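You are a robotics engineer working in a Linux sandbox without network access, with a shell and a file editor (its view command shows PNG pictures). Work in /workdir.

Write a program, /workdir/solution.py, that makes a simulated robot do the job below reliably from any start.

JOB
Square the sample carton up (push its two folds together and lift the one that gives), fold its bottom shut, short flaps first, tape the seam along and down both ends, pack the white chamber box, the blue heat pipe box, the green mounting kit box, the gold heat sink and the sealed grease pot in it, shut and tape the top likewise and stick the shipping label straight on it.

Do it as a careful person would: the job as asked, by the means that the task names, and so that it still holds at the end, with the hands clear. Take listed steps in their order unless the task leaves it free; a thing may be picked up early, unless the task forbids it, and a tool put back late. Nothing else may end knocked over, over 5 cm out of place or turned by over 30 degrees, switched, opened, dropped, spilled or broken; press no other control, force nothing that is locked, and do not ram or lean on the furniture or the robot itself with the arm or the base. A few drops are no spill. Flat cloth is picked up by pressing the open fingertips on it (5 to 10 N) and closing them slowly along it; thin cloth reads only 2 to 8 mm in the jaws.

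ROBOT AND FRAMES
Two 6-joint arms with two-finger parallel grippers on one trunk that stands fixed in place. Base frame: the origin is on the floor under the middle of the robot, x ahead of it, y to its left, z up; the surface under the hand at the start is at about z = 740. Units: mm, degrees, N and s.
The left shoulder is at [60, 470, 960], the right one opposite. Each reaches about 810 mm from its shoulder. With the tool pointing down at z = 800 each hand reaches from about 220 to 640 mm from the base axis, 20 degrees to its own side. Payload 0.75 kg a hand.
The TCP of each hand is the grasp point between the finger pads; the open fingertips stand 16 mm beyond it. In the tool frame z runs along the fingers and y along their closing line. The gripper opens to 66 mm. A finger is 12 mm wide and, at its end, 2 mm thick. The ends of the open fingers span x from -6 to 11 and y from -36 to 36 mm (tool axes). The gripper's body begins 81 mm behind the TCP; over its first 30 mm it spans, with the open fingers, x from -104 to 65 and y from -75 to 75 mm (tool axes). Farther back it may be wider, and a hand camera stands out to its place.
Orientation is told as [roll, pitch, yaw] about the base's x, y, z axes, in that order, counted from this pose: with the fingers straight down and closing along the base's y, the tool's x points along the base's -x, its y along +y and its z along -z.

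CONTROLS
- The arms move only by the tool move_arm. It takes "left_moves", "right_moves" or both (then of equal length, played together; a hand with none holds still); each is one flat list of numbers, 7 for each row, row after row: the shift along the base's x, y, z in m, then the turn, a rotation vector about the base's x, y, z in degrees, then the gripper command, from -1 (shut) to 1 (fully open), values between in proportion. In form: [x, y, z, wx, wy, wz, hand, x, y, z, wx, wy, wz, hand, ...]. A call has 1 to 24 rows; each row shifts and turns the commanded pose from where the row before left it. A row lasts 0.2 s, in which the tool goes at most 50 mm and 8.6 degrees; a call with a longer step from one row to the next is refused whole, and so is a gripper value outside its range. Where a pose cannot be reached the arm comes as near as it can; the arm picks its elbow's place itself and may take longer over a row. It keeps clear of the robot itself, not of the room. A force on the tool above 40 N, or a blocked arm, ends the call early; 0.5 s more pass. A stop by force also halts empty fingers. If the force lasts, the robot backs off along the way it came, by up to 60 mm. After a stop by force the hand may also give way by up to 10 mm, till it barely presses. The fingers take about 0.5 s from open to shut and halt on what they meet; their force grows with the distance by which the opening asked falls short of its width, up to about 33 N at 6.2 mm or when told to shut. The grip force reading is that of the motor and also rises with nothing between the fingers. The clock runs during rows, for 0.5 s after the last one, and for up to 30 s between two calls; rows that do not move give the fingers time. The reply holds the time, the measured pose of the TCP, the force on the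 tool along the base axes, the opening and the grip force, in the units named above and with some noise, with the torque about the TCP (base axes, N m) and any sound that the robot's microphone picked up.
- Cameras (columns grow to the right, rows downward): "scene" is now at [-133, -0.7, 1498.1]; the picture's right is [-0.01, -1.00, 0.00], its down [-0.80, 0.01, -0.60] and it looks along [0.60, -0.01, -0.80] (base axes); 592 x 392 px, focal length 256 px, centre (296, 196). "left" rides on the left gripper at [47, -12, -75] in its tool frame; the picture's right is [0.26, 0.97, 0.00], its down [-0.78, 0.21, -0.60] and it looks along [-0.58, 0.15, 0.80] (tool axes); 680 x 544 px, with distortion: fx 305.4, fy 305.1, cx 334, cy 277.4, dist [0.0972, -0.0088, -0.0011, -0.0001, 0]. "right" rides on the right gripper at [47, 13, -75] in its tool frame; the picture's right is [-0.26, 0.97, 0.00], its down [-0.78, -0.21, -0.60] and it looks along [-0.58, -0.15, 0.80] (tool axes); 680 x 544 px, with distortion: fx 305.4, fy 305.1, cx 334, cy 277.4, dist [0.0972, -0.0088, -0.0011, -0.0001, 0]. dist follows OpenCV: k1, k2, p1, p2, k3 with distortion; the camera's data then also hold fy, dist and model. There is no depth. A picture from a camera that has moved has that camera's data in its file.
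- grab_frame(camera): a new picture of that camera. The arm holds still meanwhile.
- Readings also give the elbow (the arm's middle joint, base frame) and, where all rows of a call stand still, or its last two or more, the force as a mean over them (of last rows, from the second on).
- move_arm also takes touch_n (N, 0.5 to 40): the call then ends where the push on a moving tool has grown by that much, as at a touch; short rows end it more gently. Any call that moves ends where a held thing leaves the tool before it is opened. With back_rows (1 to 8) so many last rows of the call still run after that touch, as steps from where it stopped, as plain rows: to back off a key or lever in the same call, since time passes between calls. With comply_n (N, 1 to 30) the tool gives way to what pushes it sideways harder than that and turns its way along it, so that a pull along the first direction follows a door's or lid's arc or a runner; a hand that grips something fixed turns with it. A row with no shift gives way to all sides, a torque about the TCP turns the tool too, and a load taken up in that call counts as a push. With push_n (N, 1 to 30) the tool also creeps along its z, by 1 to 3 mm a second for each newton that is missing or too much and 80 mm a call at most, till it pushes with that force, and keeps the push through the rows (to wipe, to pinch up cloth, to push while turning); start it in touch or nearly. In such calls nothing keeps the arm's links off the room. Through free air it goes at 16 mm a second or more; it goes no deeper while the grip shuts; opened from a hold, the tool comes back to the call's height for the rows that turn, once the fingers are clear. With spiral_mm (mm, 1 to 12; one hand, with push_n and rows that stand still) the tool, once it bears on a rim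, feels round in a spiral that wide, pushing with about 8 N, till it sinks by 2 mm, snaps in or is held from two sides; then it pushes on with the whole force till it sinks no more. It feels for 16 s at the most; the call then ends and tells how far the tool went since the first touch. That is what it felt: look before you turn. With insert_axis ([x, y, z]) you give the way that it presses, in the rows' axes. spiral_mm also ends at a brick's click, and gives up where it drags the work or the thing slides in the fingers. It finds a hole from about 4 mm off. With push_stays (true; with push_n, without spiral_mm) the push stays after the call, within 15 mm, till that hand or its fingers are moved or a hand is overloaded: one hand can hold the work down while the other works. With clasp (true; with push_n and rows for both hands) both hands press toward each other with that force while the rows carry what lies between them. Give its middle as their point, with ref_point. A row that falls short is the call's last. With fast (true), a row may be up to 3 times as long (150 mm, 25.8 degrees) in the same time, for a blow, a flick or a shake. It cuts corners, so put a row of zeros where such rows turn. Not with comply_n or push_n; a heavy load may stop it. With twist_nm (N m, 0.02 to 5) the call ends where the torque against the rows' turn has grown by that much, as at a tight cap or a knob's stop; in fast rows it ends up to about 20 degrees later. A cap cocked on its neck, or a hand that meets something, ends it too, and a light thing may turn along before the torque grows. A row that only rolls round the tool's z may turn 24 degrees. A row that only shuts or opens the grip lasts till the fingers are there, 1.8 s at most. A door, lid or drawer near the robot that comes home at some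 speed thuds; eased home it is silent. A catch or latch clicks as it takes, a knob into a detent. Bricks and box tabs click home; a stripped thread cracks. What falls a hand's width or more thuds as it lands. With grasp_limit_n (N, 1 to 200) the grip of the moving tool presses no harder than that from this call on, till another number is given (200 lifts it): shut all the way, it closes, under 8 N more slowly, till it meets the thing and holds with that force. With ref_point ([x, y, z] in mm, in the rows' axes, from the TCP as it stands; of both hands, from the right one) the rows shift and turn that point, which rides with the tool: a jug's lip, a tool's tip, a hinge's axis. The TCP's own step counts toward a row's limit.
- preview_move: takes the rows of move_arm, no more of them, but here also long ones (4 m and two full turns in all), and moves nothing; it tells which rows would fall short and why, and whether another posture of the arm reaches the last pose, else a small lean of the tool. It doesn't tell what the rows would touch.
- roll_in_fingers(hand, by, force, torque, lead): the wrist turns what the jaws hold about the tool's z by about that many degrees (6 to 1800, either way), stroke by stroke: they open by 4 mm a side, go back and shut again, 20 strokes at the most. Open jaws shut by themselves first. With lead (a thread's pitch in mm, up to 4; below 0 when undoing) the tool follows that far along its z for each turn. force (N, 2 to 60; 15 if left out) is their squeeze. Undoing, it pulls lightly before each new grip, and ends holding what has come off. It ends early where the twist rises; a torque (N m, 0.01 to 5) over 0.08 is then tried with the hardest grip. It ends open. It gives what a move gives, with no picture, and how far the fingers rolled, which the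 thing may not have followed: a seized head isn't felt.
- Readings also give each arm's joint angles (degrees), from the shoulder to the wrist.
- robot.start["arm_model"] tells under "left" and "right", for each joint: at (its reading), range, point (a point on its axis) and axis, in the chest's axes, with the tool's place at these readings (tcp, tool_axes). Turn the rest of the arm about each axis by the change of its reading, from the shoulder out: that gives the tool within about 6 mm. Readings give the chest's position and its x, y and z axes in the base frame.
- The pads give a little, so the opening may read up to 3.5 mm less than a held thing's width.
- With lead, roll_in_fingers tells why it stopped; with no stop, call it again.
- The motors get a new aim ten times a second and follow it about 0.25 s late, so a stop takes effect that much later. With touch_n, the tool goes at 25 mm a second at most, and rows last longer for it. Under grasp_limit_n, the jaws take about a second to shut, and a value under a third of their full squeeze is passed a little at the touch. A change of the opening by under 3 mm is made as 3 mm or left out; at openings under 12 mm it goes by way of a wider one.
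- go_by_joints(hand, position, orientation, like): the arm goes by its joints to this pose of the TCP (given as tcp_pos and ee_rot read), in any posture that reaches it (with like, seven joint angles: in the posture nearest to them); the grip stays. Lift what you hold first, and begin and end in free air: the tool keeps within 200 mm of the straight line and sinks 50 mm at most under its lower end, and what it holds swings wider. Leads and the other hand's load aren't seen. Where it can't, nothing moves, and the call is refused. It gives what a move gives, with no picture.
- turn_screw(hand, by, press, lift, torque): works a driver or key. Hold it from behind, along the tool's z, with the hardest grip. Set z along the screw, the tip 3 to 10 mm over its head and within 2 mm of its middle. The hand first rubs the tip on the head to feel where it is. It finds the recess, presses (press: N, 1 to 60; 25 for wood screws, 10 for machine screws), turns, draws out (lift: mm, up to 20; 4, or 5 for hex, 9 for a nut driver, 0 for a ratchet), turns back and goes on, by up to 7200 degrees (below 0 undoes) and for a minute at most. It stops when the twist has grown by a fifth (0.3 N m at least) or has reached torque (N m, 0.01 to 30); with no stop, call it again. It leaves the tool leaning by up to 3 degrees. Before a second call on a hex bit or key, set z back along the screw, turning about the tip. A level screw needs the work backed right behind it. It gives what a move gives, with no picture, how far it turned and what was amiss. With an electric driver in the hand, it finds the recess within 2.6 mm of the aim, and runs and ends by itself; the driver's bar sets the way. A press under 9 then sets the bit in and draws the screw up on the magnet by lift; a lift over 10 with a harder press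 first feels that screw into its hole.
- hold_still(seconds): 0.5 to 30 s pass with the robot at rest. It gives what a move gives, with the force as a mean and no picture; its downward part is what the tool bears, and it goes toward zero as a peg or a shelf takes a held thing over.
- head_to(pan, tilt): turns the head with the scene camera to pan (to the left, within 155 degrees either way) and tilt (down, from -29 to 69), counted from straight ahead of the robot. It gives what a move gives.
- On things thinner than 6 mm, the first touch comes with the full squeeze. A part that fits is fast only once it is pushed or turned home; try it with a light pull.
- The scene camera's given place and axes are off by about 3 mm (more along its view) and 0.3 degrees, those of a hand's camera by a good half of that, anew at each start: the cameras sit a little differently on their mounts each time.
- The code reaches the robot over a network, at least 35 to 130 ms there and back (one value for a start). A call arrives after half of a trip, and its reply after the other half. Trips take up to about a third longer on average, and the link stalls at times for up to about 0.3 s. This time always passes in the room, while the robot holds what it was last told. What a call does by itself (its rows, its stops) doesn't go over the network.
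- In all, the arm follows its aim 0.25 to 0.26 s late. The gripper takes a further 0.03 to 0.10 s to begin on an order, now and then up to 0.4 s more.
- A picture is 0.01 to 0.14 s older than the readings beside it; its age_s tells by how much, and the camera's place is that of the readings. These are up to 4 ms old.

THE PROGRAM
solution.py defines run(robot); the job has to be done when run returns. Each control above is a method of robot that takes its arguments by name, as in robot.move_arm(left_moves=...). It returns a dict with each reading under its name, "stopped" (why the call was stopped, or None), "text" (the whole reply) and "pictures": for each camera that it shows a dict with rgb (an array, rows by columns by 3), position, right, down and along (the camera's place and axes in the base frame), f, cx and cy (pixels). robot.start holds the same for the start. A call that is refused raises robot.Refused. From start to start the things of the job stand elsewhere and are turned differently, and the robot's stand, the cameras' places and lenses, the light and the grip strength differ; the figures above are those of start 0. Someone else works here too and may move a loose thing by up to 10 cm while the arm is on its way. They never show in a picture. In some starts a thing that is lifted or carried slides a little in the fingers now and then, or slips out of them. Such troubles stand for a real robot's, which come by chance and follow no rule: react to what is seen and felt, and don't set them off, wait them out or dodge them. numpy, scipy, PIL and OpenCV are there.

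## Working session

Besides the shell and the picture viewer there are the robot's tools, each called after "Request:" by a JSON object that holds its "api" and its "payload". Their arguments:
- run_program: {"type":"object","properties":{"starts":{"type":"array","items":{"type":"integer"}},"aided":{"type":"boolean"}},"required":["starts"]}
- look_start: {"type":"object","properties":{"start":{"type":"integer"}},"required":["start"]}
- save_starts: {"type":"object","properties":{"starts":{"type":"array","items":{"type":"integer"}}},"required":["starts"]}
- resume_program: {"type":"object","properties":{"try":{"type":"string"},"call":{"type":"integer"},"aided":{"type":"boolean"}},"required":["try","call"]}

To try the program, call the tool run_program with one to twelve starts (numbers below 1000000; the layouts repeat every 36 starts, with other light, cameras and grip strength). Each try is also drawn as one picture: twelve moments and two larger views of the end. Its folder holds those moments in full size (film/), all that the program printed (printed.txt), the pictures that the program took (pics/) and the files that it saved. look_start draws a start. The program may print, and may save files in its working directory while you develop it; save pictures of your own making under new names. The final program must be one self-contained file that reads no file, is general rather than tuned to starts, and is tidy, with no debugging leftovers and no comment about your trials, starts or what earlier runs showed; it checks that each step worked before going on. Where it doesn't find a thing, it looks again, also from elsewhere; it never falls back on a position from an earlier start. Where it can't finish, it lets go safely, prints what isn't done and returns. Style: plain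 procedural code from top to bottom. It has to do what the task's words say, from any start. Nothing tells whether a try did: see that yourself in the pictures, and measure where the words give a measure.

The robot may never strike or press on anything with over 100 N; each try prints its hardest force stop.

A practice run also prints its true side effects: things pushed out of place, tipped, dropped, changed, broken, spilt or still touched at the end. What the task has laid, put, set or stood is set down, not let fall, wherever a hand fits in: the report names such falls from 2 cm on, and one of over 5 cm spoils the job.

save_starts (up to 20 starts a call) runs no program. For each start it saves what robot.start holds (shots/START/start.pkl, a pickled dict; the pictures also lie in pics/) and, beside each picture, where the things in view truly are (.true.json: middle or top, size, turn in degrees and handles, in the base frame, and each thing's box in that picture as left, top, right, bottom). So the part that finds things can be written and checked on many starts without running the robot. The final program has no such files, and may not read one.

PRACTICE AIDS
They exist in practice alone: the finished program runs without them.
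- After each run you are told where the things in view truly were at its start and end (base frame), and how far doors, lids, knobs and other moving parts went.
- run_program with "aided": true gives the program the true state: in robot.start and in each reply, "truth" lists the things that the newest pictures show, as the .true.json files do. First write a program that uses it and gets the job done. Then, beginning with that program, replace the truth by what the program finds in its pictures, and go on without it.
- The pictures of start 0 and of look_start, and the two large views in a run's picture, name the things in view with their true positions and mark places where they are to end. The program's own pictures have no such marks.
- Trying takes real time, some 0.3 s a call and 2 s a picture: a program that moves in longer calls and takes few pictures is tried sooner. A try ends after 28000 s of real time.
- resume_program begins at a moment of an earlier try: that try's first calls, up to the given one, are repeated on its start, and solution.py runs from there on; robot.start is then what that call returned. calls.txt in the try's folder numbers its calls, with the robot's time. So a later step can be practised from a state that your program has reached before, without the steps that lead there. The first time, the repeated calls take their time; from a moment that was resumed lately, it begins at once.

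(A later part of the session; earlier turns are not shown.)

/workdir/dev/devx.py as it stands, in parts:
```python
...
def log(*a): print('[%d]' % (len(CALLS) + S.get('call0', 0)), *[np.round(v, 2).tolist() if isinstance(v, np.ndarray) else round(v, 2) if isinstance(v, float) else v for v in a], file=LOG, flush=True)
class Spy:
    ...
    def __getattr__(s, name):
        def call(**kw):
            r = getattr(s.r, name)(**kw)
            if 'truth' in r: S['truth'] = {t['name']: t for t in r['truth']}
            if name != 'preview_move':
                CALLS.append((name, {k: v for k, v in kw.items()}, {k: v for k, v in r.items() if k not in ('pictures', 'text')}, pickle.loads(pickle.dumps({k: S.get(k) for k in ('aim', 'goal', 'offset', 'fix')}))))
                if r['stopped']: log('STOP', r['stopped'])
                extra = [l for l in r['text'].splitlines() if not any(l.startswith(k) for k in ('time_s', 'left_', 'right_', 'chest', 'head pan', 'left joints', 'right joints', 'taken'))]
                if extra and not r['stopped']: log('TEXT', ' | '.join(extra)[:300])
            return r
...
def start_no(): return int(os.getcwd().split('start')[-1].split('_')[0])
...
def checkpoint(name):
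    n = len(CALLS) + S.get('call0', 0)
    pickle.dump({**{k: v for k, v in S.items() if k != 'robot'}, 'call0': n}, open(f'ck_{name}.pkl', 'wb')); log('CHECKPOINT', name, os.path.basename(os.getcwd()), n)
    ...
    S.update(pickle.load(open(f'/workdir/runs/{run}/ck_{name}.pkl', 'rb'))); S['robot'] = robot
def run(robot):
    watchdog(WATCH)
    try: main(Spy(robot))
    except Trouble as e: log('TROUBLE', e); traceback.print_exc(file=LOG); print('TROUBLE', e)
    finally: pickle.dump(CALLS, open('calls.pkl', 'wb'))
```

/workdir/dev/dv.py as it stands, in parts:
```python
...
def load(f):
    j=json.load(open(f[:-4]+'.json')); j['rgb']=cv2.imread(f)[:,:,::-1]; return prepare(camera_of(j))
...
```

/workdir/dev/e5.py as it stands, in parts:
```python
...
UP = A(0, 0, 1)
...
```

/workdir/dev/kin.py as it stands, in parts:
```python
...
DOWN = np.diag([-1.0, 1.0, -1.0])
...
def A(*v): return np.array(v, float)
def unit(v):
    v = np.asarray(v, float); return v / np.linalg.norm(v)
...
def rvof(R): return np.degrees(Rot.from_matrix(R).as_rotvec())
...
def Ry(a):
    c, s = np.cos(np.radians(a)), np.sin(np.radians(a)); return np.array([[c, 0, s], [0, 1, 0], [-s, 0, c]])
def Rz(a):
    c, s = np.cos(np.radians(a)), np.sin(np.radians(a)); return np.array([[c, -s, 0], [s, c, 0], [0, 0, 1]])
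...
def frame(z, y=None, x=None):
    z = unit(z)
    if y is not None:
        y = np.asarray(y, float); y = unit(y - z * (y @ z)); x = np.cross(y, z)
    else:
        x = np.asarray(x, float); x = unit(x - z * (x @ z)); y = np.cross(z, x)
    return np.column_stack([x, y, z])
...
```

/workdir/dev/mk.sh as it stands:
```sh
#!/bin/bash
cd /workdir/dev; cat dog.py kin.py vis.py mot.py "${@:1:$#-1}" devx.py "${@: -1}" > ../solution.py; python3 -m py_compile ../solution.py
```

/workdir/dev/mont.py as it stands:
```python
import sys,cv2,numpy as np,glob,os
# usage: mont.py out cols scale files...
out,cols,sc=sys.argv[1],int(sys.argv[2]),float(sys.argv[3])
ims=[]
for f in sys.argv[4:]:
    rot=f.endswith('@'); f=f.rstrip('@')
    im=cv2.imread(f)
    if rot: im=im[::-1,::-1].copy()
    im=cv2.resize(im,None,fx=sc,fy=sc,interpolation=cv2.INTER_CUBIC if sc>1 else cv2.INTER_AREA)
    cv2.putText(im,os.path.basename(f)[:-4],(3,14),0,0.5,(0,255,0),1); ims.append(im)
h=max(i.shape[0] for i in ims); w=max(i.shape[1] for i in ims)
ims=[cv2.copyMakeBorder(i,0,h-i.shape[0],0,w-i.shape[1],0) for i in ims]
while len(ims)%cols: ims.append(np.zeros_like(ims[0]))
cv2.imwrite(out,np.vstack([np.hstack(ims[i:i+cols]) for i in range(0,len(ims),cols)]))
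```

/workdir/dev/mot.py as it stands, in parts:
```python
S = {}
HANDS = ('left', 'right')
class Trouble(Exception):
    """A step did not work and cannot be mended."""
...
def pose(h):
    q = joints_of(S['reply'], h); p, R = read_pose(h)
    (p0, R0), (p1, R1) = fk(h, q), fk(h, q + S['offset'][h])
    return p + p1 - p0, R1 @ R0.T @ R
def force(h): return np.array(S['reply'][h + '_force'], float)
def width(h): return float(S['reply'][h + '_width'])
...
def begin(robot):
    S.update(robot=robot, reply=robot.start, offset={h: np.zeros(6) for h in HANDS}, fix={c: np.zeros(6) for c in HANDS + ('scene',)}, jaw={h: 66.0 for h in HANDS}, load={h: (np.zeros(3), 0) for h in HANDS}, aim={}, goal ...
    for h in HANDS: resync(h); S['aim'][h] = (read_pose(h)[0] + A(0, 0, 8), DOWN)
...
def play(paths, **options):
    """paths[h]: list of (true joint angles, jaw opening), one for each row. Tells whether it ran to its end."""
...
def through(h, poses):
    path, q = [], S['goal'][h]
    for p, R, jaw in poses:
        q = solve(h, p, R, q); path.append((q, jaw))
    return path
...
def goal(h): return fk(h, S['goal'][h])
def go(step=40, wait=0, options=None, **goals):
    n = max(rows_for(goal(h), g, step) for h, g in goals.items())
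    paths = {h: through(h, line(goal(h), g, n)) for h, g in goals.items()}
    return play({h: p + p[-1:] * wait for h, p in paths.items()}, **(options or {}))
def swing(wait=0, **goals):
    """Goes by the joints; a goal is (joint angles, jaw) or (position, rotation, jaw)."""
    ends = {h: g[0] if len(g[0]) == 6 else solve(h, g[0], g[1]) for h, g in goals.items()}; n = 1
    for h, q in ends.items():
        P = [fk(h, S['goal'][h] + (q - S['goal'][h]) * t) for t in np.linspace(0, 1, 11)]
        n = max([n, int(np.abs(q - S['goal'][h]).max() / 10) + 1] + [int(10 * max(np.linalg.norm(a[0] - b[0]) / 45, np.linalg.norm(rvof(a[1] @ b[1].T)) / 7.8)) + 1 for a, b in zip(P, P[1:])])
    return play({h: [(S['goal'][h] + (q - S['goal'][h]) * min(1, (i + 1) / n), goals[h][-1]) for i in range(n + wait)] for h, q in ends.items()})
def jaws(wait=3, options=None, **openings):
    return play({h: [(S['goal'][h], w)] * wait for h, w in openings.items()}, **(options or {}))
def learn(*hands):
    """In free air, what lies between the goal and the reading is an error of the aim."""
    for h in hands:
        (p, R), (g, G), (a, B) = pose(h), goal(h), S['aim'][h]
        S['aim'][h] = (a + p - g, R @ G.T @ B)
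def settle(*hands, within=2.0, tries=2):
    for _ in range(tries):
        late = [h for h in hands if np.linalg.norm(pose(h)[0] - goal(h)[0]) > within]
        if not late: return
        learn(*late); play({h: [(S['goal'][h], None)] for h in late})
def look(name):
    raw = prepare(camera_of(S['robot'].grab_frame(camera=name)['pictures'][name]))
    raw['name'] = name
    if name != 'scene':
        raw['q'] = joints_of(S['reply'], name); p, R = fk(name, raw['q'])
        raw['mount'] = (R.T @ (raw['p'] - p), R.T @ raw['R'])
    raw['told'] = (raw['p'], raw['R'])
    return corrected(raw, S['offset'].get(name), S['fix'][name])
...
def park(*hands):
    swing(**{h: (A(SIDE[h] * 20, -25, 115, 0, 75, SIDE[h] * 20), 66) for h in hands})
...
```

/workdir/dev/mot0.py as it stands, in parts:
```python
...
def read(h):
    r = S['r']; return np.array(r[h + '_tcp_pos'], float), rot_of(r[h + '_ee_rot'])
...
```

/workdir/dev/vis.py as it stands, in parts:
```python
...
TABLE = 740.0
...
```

```bash
cd /workdir/runs; d=$(ls -d 008*); echo $d; cut -c1-170 $d/log.txt
```

```text
008_start0
[34] TRIAL 10 3
[34] down l p [356.0, 99.0, 758.0] err [0.8, -0.5, 0.2] [0.0, 0.1, 0.1] F [-5.9, 7.4, 3.6] w 50.0 q [-49.0, 35.0, 102.0, -12.0, 30.0, 32.0]
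[34] down r p [495.0, -323.0, 766.0] err [-0.8, 3.3, 1.7] [-0.2, -0.4, 0.2] F [1.3, 0.3, 3.1] w 50.0 q [12.0, 39.0, 92.0, 19.0, 52.0, -108.0]
[35] touch l p [366.0, 87.0, 758.0] err [4.1, 7.1, 0.0] [0.9, 0.3, -0.0] F [-10.2, 18.1, 9.6] w 50.0 q [-49.0, 38.0, 97.0, -10.0, 33.0, 30.0]
[35] touch r p [493.0, -313.0, 767.0] err [4.3, -6.8, 1.9] [-1.0, -0.9, -0.1] F [13.4, -5.1, -4.0] w 50.0 q [14.0, 39.0, 92.0, 18.0, 51.0, -106.0]
[39] lift ([9.7], [[395.0, -4.0, 760.0], [457.0, -198.0, 774.0]]) [2.1, -9.1, -6.1] [-9.4, 19.8, 8.9]
[40] STOP stopped in row 5 (left hand): the force on the tool passed its limit at 40 N (the readings are from after the stop); the commanded pose is now the measured one
[40] push 22 ([2.1], [[395.0, -6.0, 749.0], [457.0, -201.0, 752.0]]) [-4.4, -1.2, -0.2] [1.8, -1.1, 0.9]
[40] end l p [369.0, 82.0, 758.0] err [0.3, -0.6, 0.4] [-0.1, -0.1, -0.0] F [1.8, -1.1, 0.9] w 50.0 q [-49.0, 39.0, 94.0, -9.0, 35.0, 29.0]
[40] end r p [496.0, -316.0, 790.0] err [0.5, -0.3, -0.1] [0.1, -0.0, -0.1] F [-4.4, -1.2, -0.2] w 50.0 q [14.0, 35.0, 93.0, 17.0, 53.0, -104.0]
[41] ([2.0], [[395.0, -6.0, 749.0], [457.0, -201.0, 752.0]])
[42] TEXT stops so far: 1, the hardest at 40 N
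[43] TEXT stops so far: 1, the hardest at 40 N
[44] TEXT stops so far: 1, the hardest at 40 N
[45] TEXT stops so far: 1, the hardest at 40 N
[46] TEXT stops so far: 1, the hardest at 40 N
[47] TEXT stops so far: 1, the hardest at 40 N
[47] TRIAL 12.5 3
[47] down l p [357.0, 94.0, 758.0] err [1.3, -5.5, 0.5] [-0.3, -0.1, 0.0] F [-5.9, 7.6, 4.4] w 50.0 q [-49.0, 36.0, 101.0, -12.0, 30.0, 32.0]
[47] down r p [492.0, -326.0, 768.0] err [-3.7, 0.1, 1.1] [0.1, 0.4, -0.0] F [0.6, -1.2, 12.0] w 49.6 q [12.0, 38.0, 93.0, 19.0, 53.0, -109.0]
[48] TEXT stops so far: 1, the hardest at 40 N
[48] touch l p [364.0, 78.0, 758.0] err [1.8, -2.0, 0.3] [0.2, 0.2, -0.1] F [-9.8, 12.8, 5.9] w 50.0 q [-50.0, 38.0, 96.0, -10.0, 33.0, 30.0]
[48] touch r p [488.0, -308.0, 768.0] err [-1.3, -2.1, 1.1] [0.4, 0.2, -0.4] F [10.5, 1.0, -5.5] w 50.0 q [14.0, 38.0, 93.0, 20.0, 52.0, -106.0]
[52] TEXT stops so far: 1, the hardest at 40 N
[52] lift ([2.0], [[396.0, -16.0, 749.0], [459.0, -211.0, 752.0]]) [-0.3, 0.9, -6.1] [-7.8, 12.5, 5.4]
[53] TEXT stops so far: 1, the hardest at 40 N
[53] push 22 ([2.0], [[400.0, -24.0, 749.0], [462.0, -219.0, 752.0]]) [11.4, 3.6, -5.9] [-7.2, 9.9, 2.6]
[54] TEXT stops so far: 1, the hardest at 40 N
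[54] push 28 ([2.0], [[402.0, -30.0, 749.0], [463.0, -225.0, 752.0]]) [9.2, 2.0, -4.9] [-7.5, 9.9, 3.4]
[55] TEXT stops so far: 1, the hardest at 40 N
[55] push 34 ([2.0], [[403.0, -35.0, 749.0], [465.0, -231.0, 752.0]]) [10.2, 2.7, -4.7] [-6.2, 10.6, 3.5]
[55] end l p [372.0, 52.0, 758.0] err [1.9, -4.1, 0.4] [0.1, -0.0, -0.4] F [-6.2, 10.6, 3.5] w 50.0 q [-51.0, 42.0, 88.0, -9.0, 36.0, 28.0]
[55] end r p [477.0, -282.0, 786.0] err [-4.5, -0.2, -2.7] [0.2, 0.7, -0.1] F [10.2, 2.7, -4.7] w 50.0 q [18.0, 36.0, 93.0, 19.0, 53.0, -103.0]
[56] ([2.0], [[403.0, -35.0, 749.0], [465.0, -231.0, 752.0]])
[57] TEXT stops so far: 1, the hardest at 40 N
[58] TEXT stops so far: 1, the hardest at 40 N
[59] TEXT stops so far: 1, the hardest at 40 N
[60] TEXT stops so far: 1, the hardest at 40 N
[61] TEXT stops so far: 1, the hardest at 40 N
[62] TEXT stops so far: 1, the hardest at 40 N
[62] TRIAL 7.5 3
[62] down l p [354.0, 97.0, 758.0] err [-1.8, -2.7, 0.0] [-0.3, -0.1, -0.1] F [-8.5, 11.9, 9.9] w 50.2 q [-49.0, 35.0, 102.0, -12.0, 29.0, 32.0]
[62] down r p [493.0, -324.0, 769.0] err [-2.5, 1.5, 6.8] [0.4, -0.1, 0.5] F [-8.7, -5.3, 20.4] w 49.6 q [12.0, 38.0, 93.0, 19.0, 52.0, -109.0]
[63] TEXT stops so far: 1, the hardest at 40 N
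[63] touch l p [363.0, 81.0, 758.0] err [1.0, 1.0, 0.2] [0.1, 0.3, 0.7] F [-8.6, 15.0, 9.2] w 50.0 q [-50.0, 38.0, 96.0, -10.0, 32.0, 29.0]
[63] touch r p [490.0, -305.0, 770.0] err [1.3, 0.6, 7.6] [0.4, -0.6, 0.0] F [10.7, -2.3, 3.1] w 50.0 q [14.0, 38.0, 93.0, 20.0, 51.0, -107.0]
[67] TEXT stops so far: 1, the hardest at 40 N
[67] lift ([2.0], [[411.0, -40.0, 749.0], [470.0, -237.0, 752.0]]) [8.9, 0.7, -7.3] [-7.5, 11.9, 6.4]
[68] TEXT stops so far: 1, the hardest at 40 N
[68] push 22 ([2.0], [[411.0, -40.0, 749.0], [470.0, -237.0, 752.0]]) [6.8, 1.7, -5.0] [-6.6, 12.1, 6.0]
[69] TEXT stops so far: 1, the hardest at 40 N
[69] push 28 ([2.0], [[411.0, -40.0, 749.0], [470.0, -237.0, 752.0]]) [7.8, 2.5, -4.5] [-7.1, 12.3, 6.1]
[70] TEXT stops so far: 1, the hardest at 40 N
[70] push 34 ([2.0], [[411.0, -40.0, 749.0], [470.0, -237.0, 752.0]]) [6.9, 0.7, -3.6] [-7.4, 13.2, 7.1]
[70] end l p [370.0, 56.0, 758.0] err [0.6, -0.4, 0.1] [0.1, 0.2, 0.3] F [-7.4, 13.2, 7.1] w 50.0 q [-51.0, 41.0, 89.0, -9.0, 36.0, 27.0]
[70] end r p [475.0, -280.0, 781.0] err [-6.2, 2.2, -3.7] [-0.0, 0.8, 0.3] F [6.9, 0.7, -3.6] w 50.0 q [18.0, 37.0, 93.0, 19.0, 53.0, -103.0]
[71] ([2.0], [[411.0, -40.0, 749.0], [470.0, -237.0, 752.0]])
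[72] TEXT stops so far: 1, the hardest at 40 N
[73] TEXT stops so far: 1, the hardest at 40 N
[74] TEXT stops so far: 1, the hardest at 40 N
[75] TEXT stops so far: 1, the hardest at 40 N
[76] TEXT stops so far: 1, the hardest at 40 N
[76] TRIAL 10 5.5
[76] down l p [354.0, 97.0, 759.0] err [-1.1, -2.9, -0.9] [-0.2, 0.1, 0.3] F [-5.6, 7.2, 3.5] w 50.0 q [-49.0, 35.0, 102.0, -12.0, 30.0, 32.0]
[76] down r p [495.0, -325.0, 770.0] err [-1.2, 0.7, 5.0] [0.3, -0.2, -0.2] F [-3.3, -4.5, 16.5] w 49.6 q [12.0, 38.0, 93.0, 19.0, 52.0, -109.0]
[77] TEXT stops so far: 1, the hardest at 40 N
[77] touch l p [361.0, 78.0, 759.0] err [-1.5, -1.7, -1.6] [0.1, 0.2, -0.2] F [-6.3, 9.4, 3.1] w 50.0 q [-50.0, 38.0, 96.0, -10.0, 33.0, 30.0]
[77] touch r p [491.0, -306.0, 770.0] err [1.4, -0.2, 5.3] [0.2, -0.6, -0.6] F [8.7, -0.3, 0.8] w 50.0 q [14.0, 38.0, 93.0, 19.0, 51.0, -106.0]
[81] TEXT stops so far: 1, the hardest at 40 N
[81] lift ([2.0], [[432.0, -48.0, 749.0], [481.0, -247.0, 752.0]]) [-0.8, 0.2, -6.4] [-7.6, 8.7, 3.0]
[82] TEXT stops so far: 1, the hardest at 40 N
[82] push 22 ([2.0], [[432.0, -48.0, 749.0], [481.0, -247.0, 752.0]]) [9.8, 1.4, -4.3] [-6.8, 8.9, 2.3]
[83] TEXT stops so far: 1, the hardest at 40 N
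[83] push 28 ([2.0], [[432.0, -48.0, 749.0], [481.0, -247.0, 752.0]]) [10.0, 2.1, -4.7] [-7.6, 9.4, 2.8]
[84] TEXT stops so far: 1, the hardest at 40 N
[84] push 34 ([2.0], [[432.0, -48.0, 749.0], [481.0, -247.0, 752.0]]) [8.9, 2.9, -4.1] [-5.9, 10.2, 2.5]
[84] end l p [369.0, 54.0, 758.0] err [-0.9, -2.4, -1.9] [0.2, 0.2, -0.3] F [-5.9, 10.2, 2.5] w 50.0 q [-51.0, 41.0, 89.0, -9.0, 36.0, 27.0]
[84] end r p [478.0, -281.0, 784.0] err [-3.7, 1.6, -2.5] [-0.2, 0.3, -0.1] F [8.9, 2.9, -4.1] w 50.0 q [18.0, 36.0, 93.0, 19.0, 53.0, -102.0]
[85] ([2.0], [[432.0, -48.0, 749.0], [481.0, -247.0, 752.0]])
[86] TEXT stops so far: 1, the hardest at 40 N
[87] TEXT stops so far: 1, the hardest at 40 N
[88] TEXT stops so far: 1, the hardest at 40 N
[89] TEXT stops so far: 1, the hardest at 40 N
[89] TRIAL 12.5 0
[89] down l p [355.0, 97.0, 758.0] err [-0.7, -2.9, 3.2] [-0.4, 0.3, 0.3] F [-9.4, 14.7, 13.8] w 49.8 q [-49.0, 35.0, 102.0, -12.0, 30.0, 33.0]
[89] down r p [494.0, -325.0, 770.0] err [-1.6, 1.3, 2.5] [-0.0, -0.2, -0.1] F [0.7, -2.2, 12.3] w 49.6 q [12.0, 38.0, 92.0, 19.0, 52.0, -108.0]
[90] TEXT stops so far: 1, the hardest at 40 N
[90] touch l p [365.0, 82.0, 758.0] err [3.0, 1.9, 3.1] [-0.1, 0.4, 1.0] F [-11.5, 19.8, 14.6] w 50.0 q [-49.0, 38.0, 96.0, -11.0, 32.0, 30.0]
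[90] touch r p [489.0, -306.0, 770.0] err [0.3, -0.4, 2.9] [-0.1, -0.4, -0.6] F [11.6, 0.3, -2.0] w 50.0 q [14.0, 38.0, 93.0, 19.0, 51.0, -106.0]
[94] TEXT stops so far: 1, the hardest at 40 N
[94] lift ([2.0], [[432.0, -50.0, 749.0], [486.0, -248.0, 752.0]]) [-0.5, -0.9, -6.0] [-9.6, 16.8, 11.9]
[95] TEXT stops so far: 1, the hardest at 40 N
[95] push 22 ([2.0], [[432.0, -50.0, 749.0], [486.0, -248.0, 752.0]]) [10.2, 1.9, -4.5] [-9.6, 17.6, 12.9]
[96] TEXT stops so far: 1, the hardest at 40 N
[96] push 28 ([2.0], [[432.0, -50.0, 749.0], [486.0, -248.0, 752.0]]) [10.6, 2.1, -4.3] [-8.9, 16.1, 11.9]
[97] TEXT stops so far: 1, the hardest at 40 N
[97] push 34 ([2.0], [[432.0, -50.0, 749.0], [486.0, -248.0, 752.0]]) [9.6, 1.9, -3.7] [-8.3, 15.2, 11.6]
[97] end l p [374.0, 57.0, 758.0] err [4.1, 1.4, 3.4] [-0.1, 0.2, 0.7] F [-8.3, 15.2, 11.6] w 50.2 q [-51.0, 41.0, 89.0, -9.0, 36.0, 27.0]
[97] end r p [478.0, -281.0, 788.0] err [-2.9, 1.3, -0.8] [-0.0, 0.3, -0.4] F [9.6, 1.9, -3.7] w 50.0 q [18.0, 36.0, 93.0, 19.0, 53.0, -102.0]
[98] ([2.0], [[432.0, -50.0, 749.0], [486.0, -248.0, 752.0]])
[99] TEXT stops so far: 1, the hardest at 40 N
[100] TEXT stops so far: 1, the hardest at 40 N
[101] TEXT stops so far: 1, the hardest at 40 N
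[102] TEXT stops so far: 1, the hardest at 40 N
[103] TEXT stops so far: 1, the hardest at 40 N
[104] TEXT stops so far: 1, the hardest at 40 N
[104] TRIAL 10 0
[104] down l p [355.0, 97.0, 758.0] err [-0.6, -3.0, 3.1] [-0.7, -0.0, -0.0] F [-10.5, 15.0, 13.2] w 49.8 q [-49.0, 35.0, 102.0, -13.0, 29.0, 33.0]
[104] down r p [494.0, -324.0, 770.0] err [-1.6, 2.0, 5.0] [0.5, -0.1, -0.0] F [-0.9, -3.8, 15.9] w 49.6 q [12.0, 38.0, 92.0, 19.0, 52.0, -109.0]
[105] TEXT stops so far: 1, the hardest at 40 N
[105] touch l p [365.0, 81.0, 758.0] err [3.1, 1.8, 3.2] [-0.2, -0.1, 0.4] F [-9.0, 18.2, 15.2] w 50.0 q [-50.0, 38.0, 97.0, -10.0, 32.0, 30.0]
[105] touch r p [489.0, -305.0, 770.0] err [0.3, 0.8, 5.2] [0.4, -0.5, -0.5] F [9.7, -0.5, 1.9] w 50.2 q [14.0, 38.0, 93.0, 20.0, 51.0, -106.0]
[109] TEXT stops so far: 1, the hardest at 40 N
[109] lift ([2.0], [[435.0, -50.0, 749.0], [490.0, -247.0, 752.0]]) [-0.5, 0.9, -6.5] [-7.9, 17.5, 13.8]
[110] TEXT stops so far: 1, the hardest at 40 N
[110] push 22 ([2.0], [[435.0, -50.0, 749.0], [490.0, -247.0, 752.0]]) [10.5, 1.5, -4.6] [-9.0, 17.4, 13.0]
[111] TEXT stops so far: 1, the hardest at 40 N
[111] push 28 ([2.0], [[435.0, -50.0, 749.0], [490.0, -247.0, 752.0]]) [11.0, 2.3, -5.7] [-8.8, 17.5, 12.4]
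[112] TEXT stops so far: 1, the hardest at 40 N
[112] push 34 ([2.0], [[435.0, -50.0, 749.0], [490.0, -247.0, 752.0]]) [9.9, 2.6, -4.1] [-8.1, 17.7, 12.6]
[112] end l p [373.0, 57.0, 758.0] err [3.6, 1.1, 3.4] [-0.0, -0.6, -0.8] F [-8.1, 17.7, 12.6] w 50.0 q [-51.0, 41.0, 90.0, -9.0, 35.0, 28.0]
[112] end r p [477.0, -280.0, 785.0] err [-4.1, 2.1, -1.3] [0.1, 0.3, -0.1] F [9.9, 2.6, -4.1] w 50.0 q [18.0, 36.0, 93.0, 19.0, 53.0, -102.0]
[113] ([2.0], [[435.0, -50.0, 749.0], [490.0, -247.0, 752.0]])
[114] TEXT stops so far: 1, the hardest at 40 N
[115] TEXT stops so far: 1, the hardest at 40 N
```

```bash
cd /workdir
cd runs/007_start36/pics; python3 /workdir/dev/mont.py /workdir/v/a.png 3 0.9 037_right.png 042_right.png 044_right.png 054_right.png 065_right.png 045_scene.png
```

```text
(no output)
```

View /workdir/v/a.png

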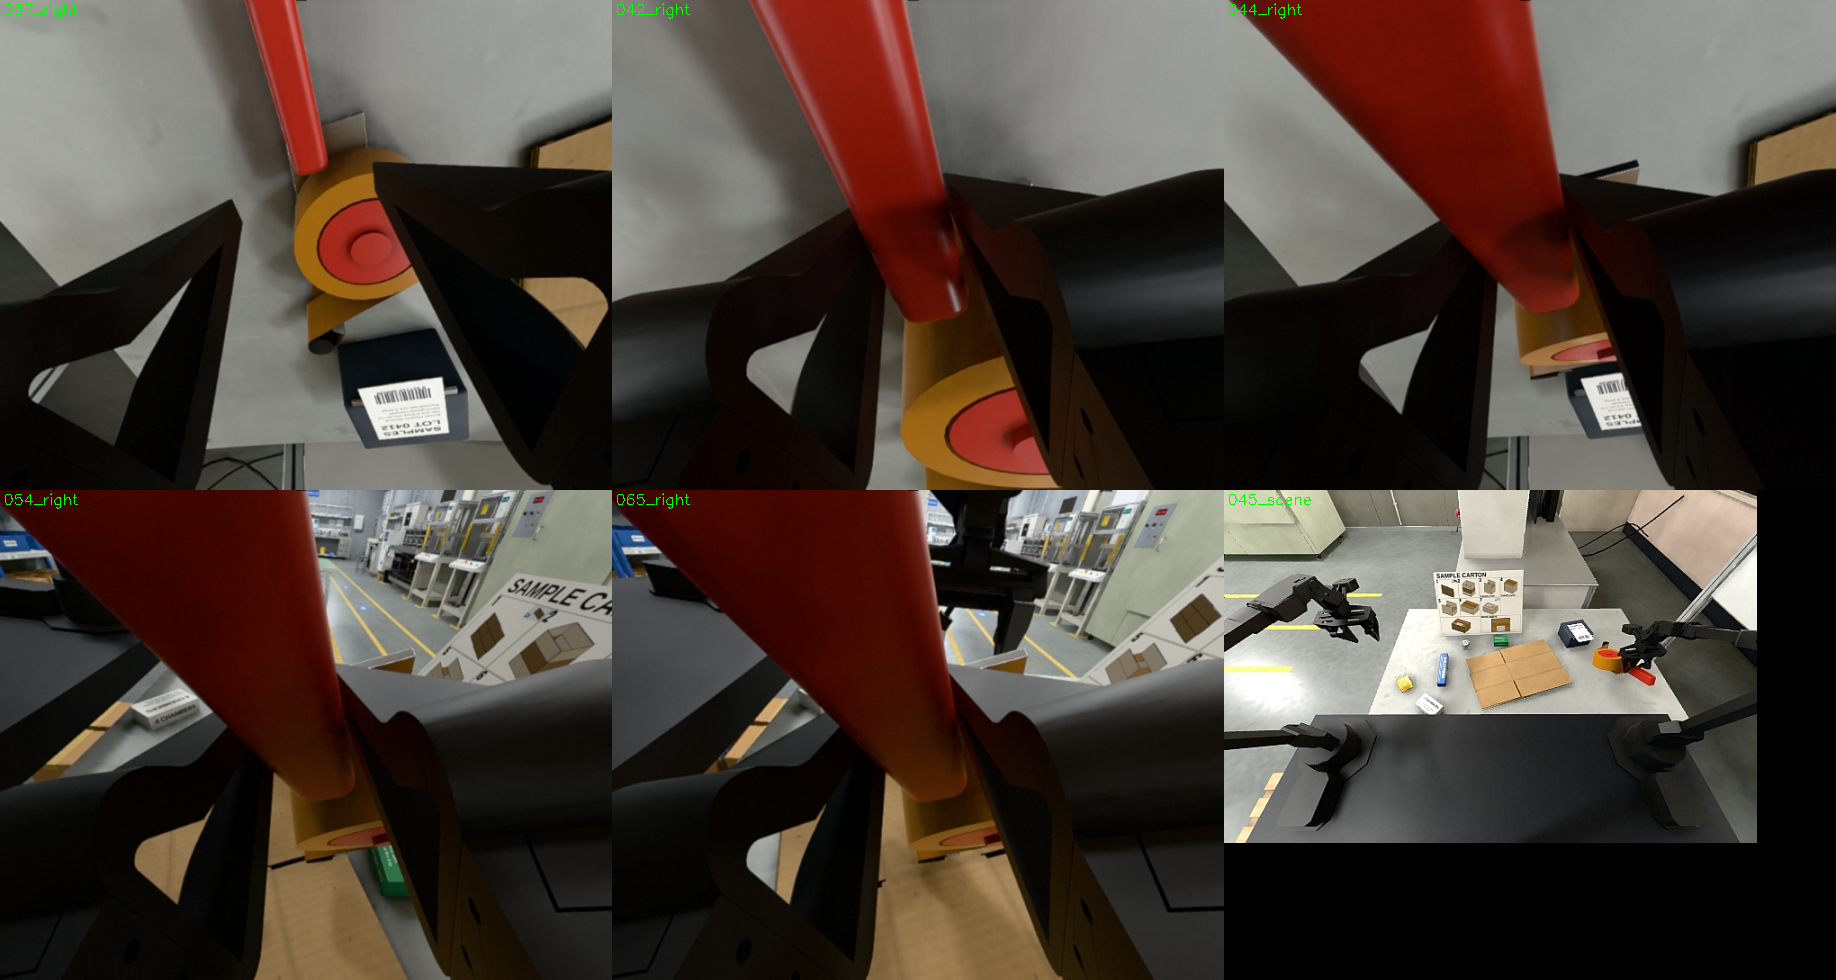

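```bash
cd /workdir/dev; python3 - <<'E'
s=open('devx.py').read()
s=s.replace("'taken'))]","'taken', 'stops so far'))]")
s=s.replace("def run(robot):",'''def cached(robot):
    """skip the calibration: take it from an earlier run on the same layout"""
    import glob
    begin(robot); park(*HANDS); S['reply'] = robot.head_to(pan=0, tilt=52); learn(*HANDS)
    n = start_no(); fs = sorted(glob.glob(f'/workdir/runs/*_start{n}/ck_cal.pkl')); fs = [f for f in fs if f.split('/')[3] >= '007'] or sorted(glob.glob(f'/workdir/runs/*_start{n % 36}/ck_cal.pkl'))
    K = pickle.load(open(fs[-1], 'rb')); S['offset'] = K['offset']; S['flat'] = K['flat']
    if fs[-1].split('/')[3].endswith(f'start{n}'): S['fix'] = K['fix']
    for h in HANDS: S['goal'][h] = S['goal'][h] + S['offset'][h]
    return S['flat']
def now(*names): return [S['truth'].get('sample carton ' + n, {}).get('now') for n in names]
def brief(tag, *hands): log(tag, *[v for h in hands for v in (h[0], (pose(h)[0] - goal(h)[0]).round().astype(int), force(h).round().astype(int))])
def run(robot):''')
open('devx.py','w').write(s)
s=open('mot.py').read()
s=s.replace("HANDS = ('left', 'right')","HANDS = ('left', 'right')\nUP = A(0, 0, 1)")
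open('mot.py','w').write(s)
E
cat > e6.py <<'E'
WATCH = 700
def st(tag): 
    T = S['truth']; brief(f"{tag} ang {now('left wall')} L {T.get('sample carton left wall', {}).get('centre')} B {T.get('sample carton back wall', {}).get('centre')}", *HANDS)
def square(flat, zr, zl, deficit):
    e = Rz(flat[2]) @ A(1, 0, 0); a = np.cross(UP, e); c = A(flat[0], flat[1], TABLE); look('scene')
    def tool(s, tip, tilt=15):
        R = frame(-s * e * np.sin(np.radians(tilt)) - UP * np.cos(np.radians(tilt)), x=s * e)
        return tip - R @ A(-3, 0, 16), R, 50
    def hand(s, out, z, tilt=15): return tool(s, c + s * (205 + out) * e + z * UP, tilt)
    def arc(t, out=0):
        F = c + 40 * e + 4 * UP + (170 - np.interp(t, (10, 40), (0, deficit)) + out) * (e * np.cos(np.radians(t)) + UP * np.sin(np.radians(t)))
        return tool(1, F + np.interp(t, (9, 25, 50), (16, 6, 0)) * unit(c - 200 * e - F))
    swing(wait=1, right=hand(1, 14, 70), left=hand(-1, 14, 70))
    go(step=20, wait=1, right=hand(1, 14, zr + 15), left=hand(-1, 14, zl + 15)); settle(*HANDS, within=1)
    go(step=8, wait=1, right=hand(1, 12, zr), left=hand(-1, 12, zl)); st('down')
    go(step=6, right=hand(1, -11, zr), left=hand(-1, -7, zl)); st('touch')
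    play({'right': through('right', [arc(t) for t in (3.5, 5, 7, 9, 12, 15, 19, 24, 30)])}); st('30')
    play({'right': through('right', [arc(t) for t in (36, 42, 48, 54)]), 'left': through('left', [hand(-1, -7, zl + 1, t) for t in (18, 22, 26, 30)])}); st('54'); look('scene')
    go(step=40, left=hand(-1, 30, 60, 30)); go(step=40, left=hand(-1, 170, 150, 30)); st('left away')
    last = 54
    for top in (90, 105, 120, 135):
        play({'right': through('right', [arc(t) for t in np.arange(last + 5, top + 4, 5).clip(0, top)])}); st(f'to {top}')
        if top == 90: look('scene'); look('left'); checkpoint('ninety')
        play({'right': through('right', [arc(top - d, o) for d, o in ((3, 0), (6, 3), (9, 8), (13, 16), (18, 24), (24, 26), (30, 26), (36, 26))])}); st('released')
        S['reply'] = S['robot'].hold_still(seconds=1.5); st('later'); t = now('left wall')[0]
        if t is None or t < 40: look('scene'); return
        last = t - 14; go(step=20, right=arc(last, 26)); go(step=12, right=arc(last)); st('again')
    look('scene')
def gun_test(flat, x, beta, z):
    look('scene'); g = S['truth']['red tape gun']
    G = Rz(g['yaw']); grip = A(*g['centre']) + G @ A(x, -17, 0) + A(-4, 2, 0); grip[2] = z
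    R = G @ Ry(-beta) @ DOWN
    swing(wait=1, right=(grip + 80 * UP, R, 50), left=(A(flat[0], flat[1] + 110, TABLE + 60), frame(A(0, -0.6, -1), x=A(0, 1, 0)), 66)); settle(*HANDS)
    go(step=20, wait=1, right=(grip, R, 50), left=(A(flat[0], flat[1] + 110, TABLE + 12), goal('left')[1])); brief('at', *HANDS)
    jaws(right=0, wait=4); log(width('right'), S['reply']['right_finger_force'])
    def inhand(tag):
        g = S['truth']['red tape gun']; p, R = pose('right'); v = R.T @ (A(*g['centre']) - g['handles'][0])
        piv = np.degrees(np.arctan2(v[2], -v[0])); G = np.column_stack([A(-1, 0, 0), A(0, 1, 0), A(0, 0, -1)]) @ Ry(piv)
        log(tag, 'pivot', piv, 'side', v[1], 'centre', (R.T @ (A(*g['centre']) - p)).round(), 'w', width('right'), 'err', (p - goal('right')[0]).round(), rvof(R @ goal('right')[1].T).round(1), force('right').round()); return G, R.T @ (A(*g['centre']) - p - A(4, -2, 0))
    inhand('gripped')
    S['load']['right'] = (R.T @ G @ A(55, 15, 0), 0.35)
    go(step=12, wait=3, right=(grip + 120 * UP, R, 0)); inhand('lifted'); look('right')
    go(right=(A(400, -350, 1010), R, 0)); Gt, ct = inhand('moved')
    mid = A(flat[0], flat[1] - 40, TABLE + 13)
    def gun(contact, phi):
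        Gn = np.column_stack([-UP, A(1, 0, 0), A(0, -1, 0)]) @ Rz(-phi); R = Gn @ Gt.T
        return contact + 12 * UP - Gn @ A(141, -52, 0) - R @ ct, R, 0
    swing(wait=2, right=gun(mid + A(70, 0, 40), -15)); Gt, ct = inhand('hang'); look('left'); settle('right')
    go(step=8, wait=2, right=gun(mid + A(70, 0, -12), -15)); inhand('press'); look('left'); checkpoint('press')
    for x in (30, -20, -60):
        go(step=10, wait=1, right=gun(mid + A(x, 0, -12), -15)); inhand('roll'); look('left')
    look('scene'); checkpoint('rolled'); log(list(S['truth']))
    for phi in (15, 32, 42):
        go(step=12, wait=1, right=gun(mid + A(-60, 0, -10), phi)); inhand('cut'); look('left')
    go(step=10, wait=1, right=gun(mid + A(-80, 0, 50), 40)); inhand('away'); look('left'); look('scene')
def main(robot):
    flat = cached(robot); n = start_no()
    if n == 0: square(flat, 10, 3, 6)
    elif n == 108: square(flat, 8.5, 4.5, 12)
    elif n == 36: gun_test(flat, -33, 0, 767)
    elif n == 72: gun_test(flat, -38, 36, 767)
E
./mk.sh e6.py
```

```text
(no output)
```

Request:
{"api": "run_program", "payload": {"starts": [0,36,72,108], "aided": true}}

```text
start 0: the program ran to its end; ended at 27 s after 20 calls; force stops 0; side effects: none; picture: runs/009_start0/film.png
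truly, at the start (base frame, mm): sample carton middle [404.0, -34.0, 742.0], turned -72.0 degrees; white chamber box middle [250.0, 243.0, 754.0], turned -126.0 degrees; sample carton inside top [362.0, -47.0, 828.0], turned -72.0 degrees; blue heat pipe box middle [433.0, 216.0, 753.0], turned -177.0 degrees; green mounting kit box middle [607.0, -48.0, 755.0], turned -88.0 degrees; gold heat sink middle [363.0, 372.0, 755.0], turned -146.0 degrees; sealed grease pot middle [579.0, 124.0, 757.0], turned -157.0 degrees; shipping label middle [605.0, -424.0, 815.0], turned -77.0 degrees; sample carton front bottom flap middle [315.0, -62.0, 742.0], turned to 0.0 degrees (shut 90.0, open 0.0); sample carton back bottom flap middle [367.0, -224.0, 752.0], turned to 0.0 degrees (shut 90.0, open 0.0); sample carton left bottom flap middle [308.0, -28.0, 749.0], turned to 0.0 degrees (shut 90.0, open 0.0); sample carton back wall middle [456.0, -195.0, 752.0], turned to 178.0 degrees (shut 90.0, open 0.0); sample carton left wall middle [394.0, 0.0, 749.0], turned to 2.0 degrees (shut 90.0, open 0.0); sample carton front top flap middle [494.0, -5.0, 742.0], turned to 0.0 degrees (shut 90.0, open 0.0); sample carton left top flap middle [479.0, 27.0, 749.0], turned to 0.0 degrees (shut 90.0, open 0.0); sample carton back top flap middle [546.0, -167.0, 752.0], turned to 0.0 degrees (shut 90.0, open 0.0)
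truly, at the end (base frame, mm): sample carton middle [390.0, 12.0, 742.0], turned -72.0 degrees; white chamber box middle [250.0, 243.0, 754.0], turned -126.0 degrees; sample carton inside top [348.0, -1.0, 828.0], turned -72.0 degrees; blue heat pipe box middle [433.0, 216.0, 753.0], turned -177.0 degrees; green mounting kit box middle [607.0, -48.0, 755.0], turned -88.0 degrees; gold heat sink middle [363.0, 372.0, 755.0], turned -146.0 degrees; sealed grease pot middle [579.0, 124.0, 757.0], turned -157.0 degrees; shipping label middle [605.0, -424.0, 815.0], turned -77.0 degrees; sample carton right wall middle [453.0, -183.0, 751.0], turned to 6.2 degrees (shut 90.0, open 0.0); sample carton back wall middle [442.0, -148.0, 764.0], turned to 173.8 degrees (shut 90.0, open 0.0); sample carton right top flap middle [539.0, -155.0, 751.0], turned to 0.0 degrees (shut 90.0, open 0.0); sample carton right bottom flap middle [367.0, -210.0, 751.0], turned to -0.0 degrees (shut 90.0, open 0.0); sample carton back top flap middle [531.0, -120.0, 764.0], turned to 0.0 degrees (shut 90.0, open 0.0); sample carton back bottom flap middle [353.0, -177.0, 764.0], turned to 0.0 degrees (shut 90.0, open 0.0); label feeder middle [631.0, -418.0, 777.0], turned -77.0 degrees; sample carton left wall middle [379.0, 46.0, 755.0], turned to 6.2 degrees (shut 90.0, open 0.0)
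truly, parts that move: sample carton front bottom flap turns from 90 (shut) to 0 (open) degrees: 0 at the start, 0 to 0.4 on the way, 0.2 at the end; sample carton back bottom flap turns from 90 (shut) to 0 (open) degrees: 0 at the start, 0 to 0 on the way, 0 at the end; sample carton left bottom flap turns from 90 (shut) to 0 (open) degrees: 0 at the start, 0 to 0 on the way, 0 at the end; sample carton back wall turns from 90 (shut) to 0 (open) degrees: 178 at the start, 126.9 to 178 on the way, 173.8 at the end; sample carton left wall turns from 90 (shut) to 0 (open) degrees: 2 at the start, 2 to 53.1 on the way, 6.2 at the end; sample carton front top flap turns from 90 (shut) to 0 (open) degrees: 0 at the start, -0.1 to 0 on the way, -0.1 at the end; sample carton left top flap turns from 90 (shut) to 0 (open) degrees: 0 at the start, 0 to 0.1 on the way, 0.1 at the end; sample carton back top flap turns from 90 (shut) to 0 (open) degrees: 0 at the start, 0 to 0 on the way, 0 at the end

start 36: the program ran to its end; ended at 41 s after 33 calls; force stops 0; side effects: sample carton left is still touched; sample carton left top is still touched; sample gun is still touched; picture: runs/009_start36/film.png
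truly, at the start (base frame, mm): sample carton middle [404.0, -34.0, 742.0], turned -72.0 degrees; white chamber box middle [250.0, 243.0, 754.0], turned -126.0 degrees; sample carton inside top [362.0, -47.0, 828.0], turned -72.0 degrees; blue heat pipe box middle [433.0, 216.0, 753.0], turned -177.0 degrees; green mounting kit box middle [607.0, -48.0, 755.0], turned -88.0 degrees; gold heat sink middle [363.0, 372.0, 755.0], turned -146.0 degrees; sealed grease pot middle [579.0, 124.0, 757.0], turned -157.0 degrees; shipping label middle [605.0, -424.0, 815.0], turned -77.0 degrees; sample carton back bottom flap middle [367.0, -224.0, 752.0], turned to 0.0 degrees (shut 90.0, open 0.0); sample carton front bottom flap middle [315.0, -62.0, 742.0], turned to 0.0 degrees (shut 90.0, open 0.0); sample carton left bottom flap middle [308.0, -28.0, 749.0], turned to 0.0 degrees (shut 90.0, open 0.0); sample carton left wall middle [394.0, 0.0, 749.0], turned to 2.0 degrees (shut 90.0, open 0.0); sample carton back wall middle [456.0, -195.0, 752.0], turned to 178.0 degrees (shut 90.0, open 0.0); sample carton left top flap middle [479.0, 27.0, 749.0], turned to 0.0 degrees (shut 90.0, open 0.0); sample carton front top flap middle [494.0, -5.0, 742.0], turned to 0.0 degrees (shut 90.0, open 0.0); sample carton back top flap middle [546.0, -167.0, 752.0], turned to 0.0 degrees (shut 90.0, open 0.0)
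truly, at the end (base frame, mm): white chamber box middle [250.0, 243.0, 754.0], turned -126.0 degrees; sample carton inside top [368.0, -56.0, 828.0], turned -72.0 degrees; blue heat pipe box middle [433.0, 216.0, 753.0], turned -177.0 degrees; green mounting kit box middle [607.0, -48.0, 755.0], turned -88.0 degrees; gold heat sink middle [363.0, 372.0, 755.0], turned -146.0 degrees; sealed grease pot middle [579.0, 124.0, 757.0], turned -157.0 degrees; shipping label middle [605.0, -424.0, 815.0], turned -77.0 degrees; sample carton left wall middle [399.0, -8.0, 748.0], turned to 2.0 degrees (shut 90.0, open 0.0); sample carton left top flap middle [485.0, 19.0, 748.0], turned to 0.2 degrees (shut 90.0, open 0.0); red tape gun middle [480.0, -151.0, 900.0], turned 179.0 degrees; sample carton front top flap middle [499.0, -13.0, 742.0], turned to 0.0 degrees (shut 90.0, open 0.0); sample carton left bottom flap middle [314.0, -36.0, 748.0], turned to 0.0 degrees (shut 90.0, open 0.0); sample carton front bottom flap middle [321.0, -71.0, 742.0], turned to 0.0 degrees (shut 90.0, open 0.0); sample carton back wall middle [462.0, -204.0, 752.0], turned to 178.0 degrees (shut 90.0, open 0.0); sample carton back top flap middle [551.0, -175.0, 752.0], turned to 0.0 degrees (shut 90.0, open 0.0); sample carton back bottom flap middle [373.0, -232.0, 751.0], turned to 0.4 degrees (shut 90.0, open 0.0)
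truly, parts that move: sample carton back bottom flap turns from 90 (shut) to 0 (open) degrees: 0 at the start, 0 to 0.4 on the way, 0.4 at the end; sample carton front bottom flap turns from 90 (shut) to 0 (open) degrees: 0 at the start, 0 to 0 on the way, 0 at the end; sample carton left bottom flap turns from 90 (shut) to 0 (open) degrees: 0 at the start, 0 to 0 on the way, 0 at the end; sample carton left wall turns from 90 (shut) to 0 (open) degrees: 2 at the start, 2 to 2 on the way, 2 at the end; sample carton back wall turns from 90 (shut) to 0 (open) degrees: 178 at the start, 178 to 178 on the way, 178 at the end; sample carton left top flap turns from 90 (shut) to 0 (open) degrees: 0 at the start, 0 to 0.3 on the way, 0.2 at the end; sample carton front top flap turns from 90 (shut) to 0 (open) degrees: 0 at the start, 0 to 0 on the way, 0 at the end; sample carton back top flap turns from 90 (shut) to 0 (open) degrees: 0 at the start, 0 to 0 on the way, 0 at the end

start 72: the program ran to its end; ended at 46 s after 34 calls; force stops 0; side effects: sample carton left is still touched; sample carton left top is still touched; sample gun is still touched; picture: runs/009_start72/film.png
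truly, at the start (base frame, mm): sample carton middle [404.0, -34.0, 742.0], turned -72.0 degrees; white chamber box middle [250.0, 243.0, 754.0], turned -126.0 degrees; sample carton inside top [362.0, -47.0, 828.0], turned -72.0 degrees; blue heat pipe box middle [433.0, 216.0, 753.0], turned -177.0 degrees; green mounting kit box middle [607.0, -48.0, 755.0], turned -88.0 degrees; gold heat sink middle [363.0, 373.0, 755.0], turned -146.0 degrees; sealed grease pot middle [579.0, 125.0, 757.0], turned -157.0 degrees; shipping label middle [605.0, -424.0, 815.0], turned -77.0 degrees; sample carton left wall middle [394.0, 0.0, 749.0], turned to 2.0 degrees (shut 90.0, open 0.0); sample carton left bottom flap middle [308.0, -28.0, 749.0], turned to 0.0 degrees (shut 90.0, open 0.0); sample carton left top flap middle [479.0, 27.0, 749.0], turned to 0.0 degrees (shut 90.0, open 0.0); sample carton front bottom flap middle [315.0, -62.0, 742.0], turned to 0.0 degrees (shut 90.0, open 0.0); sample carton front top flap middle [494.0, -5.0, 742.0], turned to 0.0 degrees (shut 90.0, open 0.0); sample carton back bottom flap middle [367.0, -224.0, 752.0], turned to 0.0 degrees (shut 90.0, open 0.0); sample carton back wall middle [456.0, -195.0, 752.0], turned to 178.0 degrees (shut 90.0, open 0.0); sample carton back top flap middle [546.0, -167.0, 752.0], turned to 0.0 degrees (shut 90.0, open 0.0)
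truly, at the end (base frame, mm): white chamber box middle [250.0, 243.0, 754.0], turned -126.0 degrees; sample carton inside top [365.0, -51.0, 828.0], turned -72.0 degrees; blue heat pipe box middle [433.0, 216.0, 753.0], turned -177.0 degrees; green mounting kit box middle [607.0, -48.0, 755.0], turned -88.0 degrees; gold heat sink middle [363.0, 373.0, 755.0], turned -146.0 degrees; shipping label middle [605.0, -424.0, 815.0], turned -77.0 degrees; sample carton left wall middle [396.0, -4.0, 749.0], turned to 2.0 degrees (shut 90.0, open 0.0); sample carton left top flap middle [482.0, 23.0, 748.0], turned to 0.2 degrees (shut 90.0, open 0.0); red tape gun middle [485.0, -160.0, 893.0], turned -179.0 degrees; sample carton front top flap middle [497.0, -9.0, 742.0], turned to 0.0 degrees (shut 90.0, open 0.0); sample carton left bottom flap middle [311.0, -32.0, 749.0], turned to 0.0 degrees (shut 90.0, open 0.0); sample carton front bottom flap middle [318.0, -67.0, 742.0], turned to 0.0 degrees (shut 90.0, open 0.0); sample carton back wall middle [460.0, -199.0, 752.0], turned to 178.0 degrees (shut 90.0, open 0.0); sample carton back top flap middle [549.0, -170.0, 751.0], turned to 0.3 degrees (shut 90.0, open 0.0); sample carton back bottom flap middle [371.0, -228.0, 751.0], turned to 0.4 degrees (shut 90.0, open 0.0); carton leaflet middle [762.0, 55.0, 873.0], turned -87.0 degrees
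truly, parts that move: sample carton left wall turns from 90 (shut) to 0 (open) degrees: 2 at the start, 2 to 2 on the way, 2 at the end; sample carton left bottom flap turns from 90 (shut) to 0 (open) degrees: 0 at the start, 0 to 0 on the way, 0 at the end; sample carton left top flap turns from 90 (shut) to 0 (open) degrees: 0 at the start, 0 to 0.3 on the way, 0.2 at the end; sample carton front bottom flap turns from 90 (shut) to 0 (open) degrees: 0 at the start, 0 to 0 on the way, 0 at the end; sample carton front top flap turns from 90 (shut) to 0 (open) degrees: 0 at the start, 0 to 0 on the way, 0 at the end; sample carton back bottom flap turns from 90 (shut) to 0 (open) degrees: 0 at the start, 0 to 0.4 on the way, 0.4 at the end; sample carton back wall turns from 90 (shut) to 0 (open) degrees: 178 at the start, 178 to 178 on the way, 178 at the end; sample carton back top flap turns from 90 (shut) to 0 (open) degrees: 0 at the start, 0 to 0.3 on the way, 0.3 at the end

start 108: the program ran to its end; ended at 27 s after 20 calls; force stops 0; side effects: none; picture: runs/009_start108/film.png
truly, at the start (base frame, mm): sample carton middle [404.0, -34.0, 742.0], turned -72.0 degrees; white chamber box middle [250.0, 243.0, 754.0], turned -126.0 degrees; sample carton inside top [362.0, -47.0, 828.0], turned -72.0 degrees; blue heat pipe box middle [433.0, 216.0, 753.0], turned -177.0 degrees; green mounting kit box middle [607.0, -48.0, 755.0], turned -88.0 degrees; gold heat sink middle [363.0, 372.0, 755.0], turned -146.0 degrees; sealed grease pot middle [579.0, 124.0, 757.0], turned -157.0 degrees; shipping label middle [605.0, -424.0, 815.0], turned -77.0 degrees; sample carton back bottom flap middle [367.0, -224.0, 752.0], turned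 to 0.0 degrees (shut 90.0, open 0.0); sample carton front bottom flap middle [315.0, -62.0, 742.0], turned to 0.0 degrees (shut 90.0, open 0.0); sample carton left bottom flap middle [308.0, -28.0, 749.0], turned to 0.0 degrees (shut 90.0, open 0.0); sample carton back wall middle [456.0, -195.0, 752.0], turned to 178.0 degrees (shut 90.0, open 0.0); sample carton left wall middle [394.0, 0.0, 749.0], turned to 2.0 degrees (shut 90.0, open 0.0); sample carton back top flap middle [546.0, -167.0, 752.0], turned to 0.0 degrees (shut 90.0, open 0.0); sample carton front top flap middle [494.0, -5.0, 742.0], turned to 0.0 degrees (shut 90.0, open 0.0); sample carton left top flap middle [479.0, 27.0, 749.0], turned to 0.0 degrees (shut 90.0, open 0.0)
truly, at the end (base frame, mm): sample carton middle [389.0, -10.0, 742.0], turned -68.0 degrees; white chamber box middle [250.0, 243.0, 754.0], turned -126.0 degrees; sample carton inside top [347.0, -27.0, 828.0], turned -68.0 degrees; blue heat pipe box middle [433.0, 216.0, 753.0], turned -177.0 degrees; green mounting kit box middle [607.0, -48.0, 755.0], turned -88.0 degrees; gold heat sink middle [363.0, 372.0, 755.0], turned -146.0 degrees; sealed grease pot middle [579.0, 124.0, 757.0], turned -157.0 degrees; shipping label middle [605.0, -424.0, 815.0], turned -77.0 degrees; sample carton right wall middle [465.0, -200.0, 751.0], turned to 6.3 degrees (shut 90.0, open 0.0); sample carton back wall middle [452.0, -167.0, 764.0], turned to 173.7 degrees (shut 90.0, open 0.0); sample carton right bottom flap middle [382.0, -234.0, 752.0], turned to 0.8 degrees (shut 90.0, open 0.0); sample carton back bottom flap middle [365.0, -202.0, 765.0], turned to -0.3 degrees (shut 90.0, open 0.0); sample carton right top flap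 middle [549.0, -166.0, 751.0], turned to 0.4 degrees (shut 90.0, open 0.0); sample carton back top flap middle [539.0, -132.0, 764.0], turned to -0.0 degrees (shut 90.0, open 0.0); label feeder middle [631.0, -418.0, 777.0], turned -77.0 degrees; red tape gun middle [369.0, -481.0, 769.0], turned 10.0 degrees
truly, parts that move: sample carton back bottom flap turns from 90 (shut) to 0 (open) degrees: 0 at the start, -0.3 to 0 on the way, -0.3 at the end; sample carton front bottom flap turns from 90 (shut) to 0 (open) degrees: 0 at the start, 0 to 0.5 on the way, 0.5 at the end; sample carton left bottom flap turns from 90 (shut) to 0 (open) degrees: 0 at the start, 0 to 0 on the way, -0 at the end; sample carton back wall turns from 90 (shut) to 0 (open) degrees: 178 at the start, 128.3 to 178 on the way, 173.7 at the end; sample carton left wall turns from 90 (shut) to 0 (open) degrees: 2 at the start, 2 to 51.7 on the way, 6.3 at the end; sample carton back top flap turns from 90 (shut) to 0 (open) degrees: 0 at the start, 0 to 0 on the way, -0 at the end; sample carton front top flap turns from 90 (shut) to 0 (open) degrees: 0 at the start, 0 to 0.6 on the way, 0.6 at the end; sample carton left top flap turns from 90 (shut) to 0 (open) degrees: 0 at the start, 0 to 0 on the way, -0 at the end
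```

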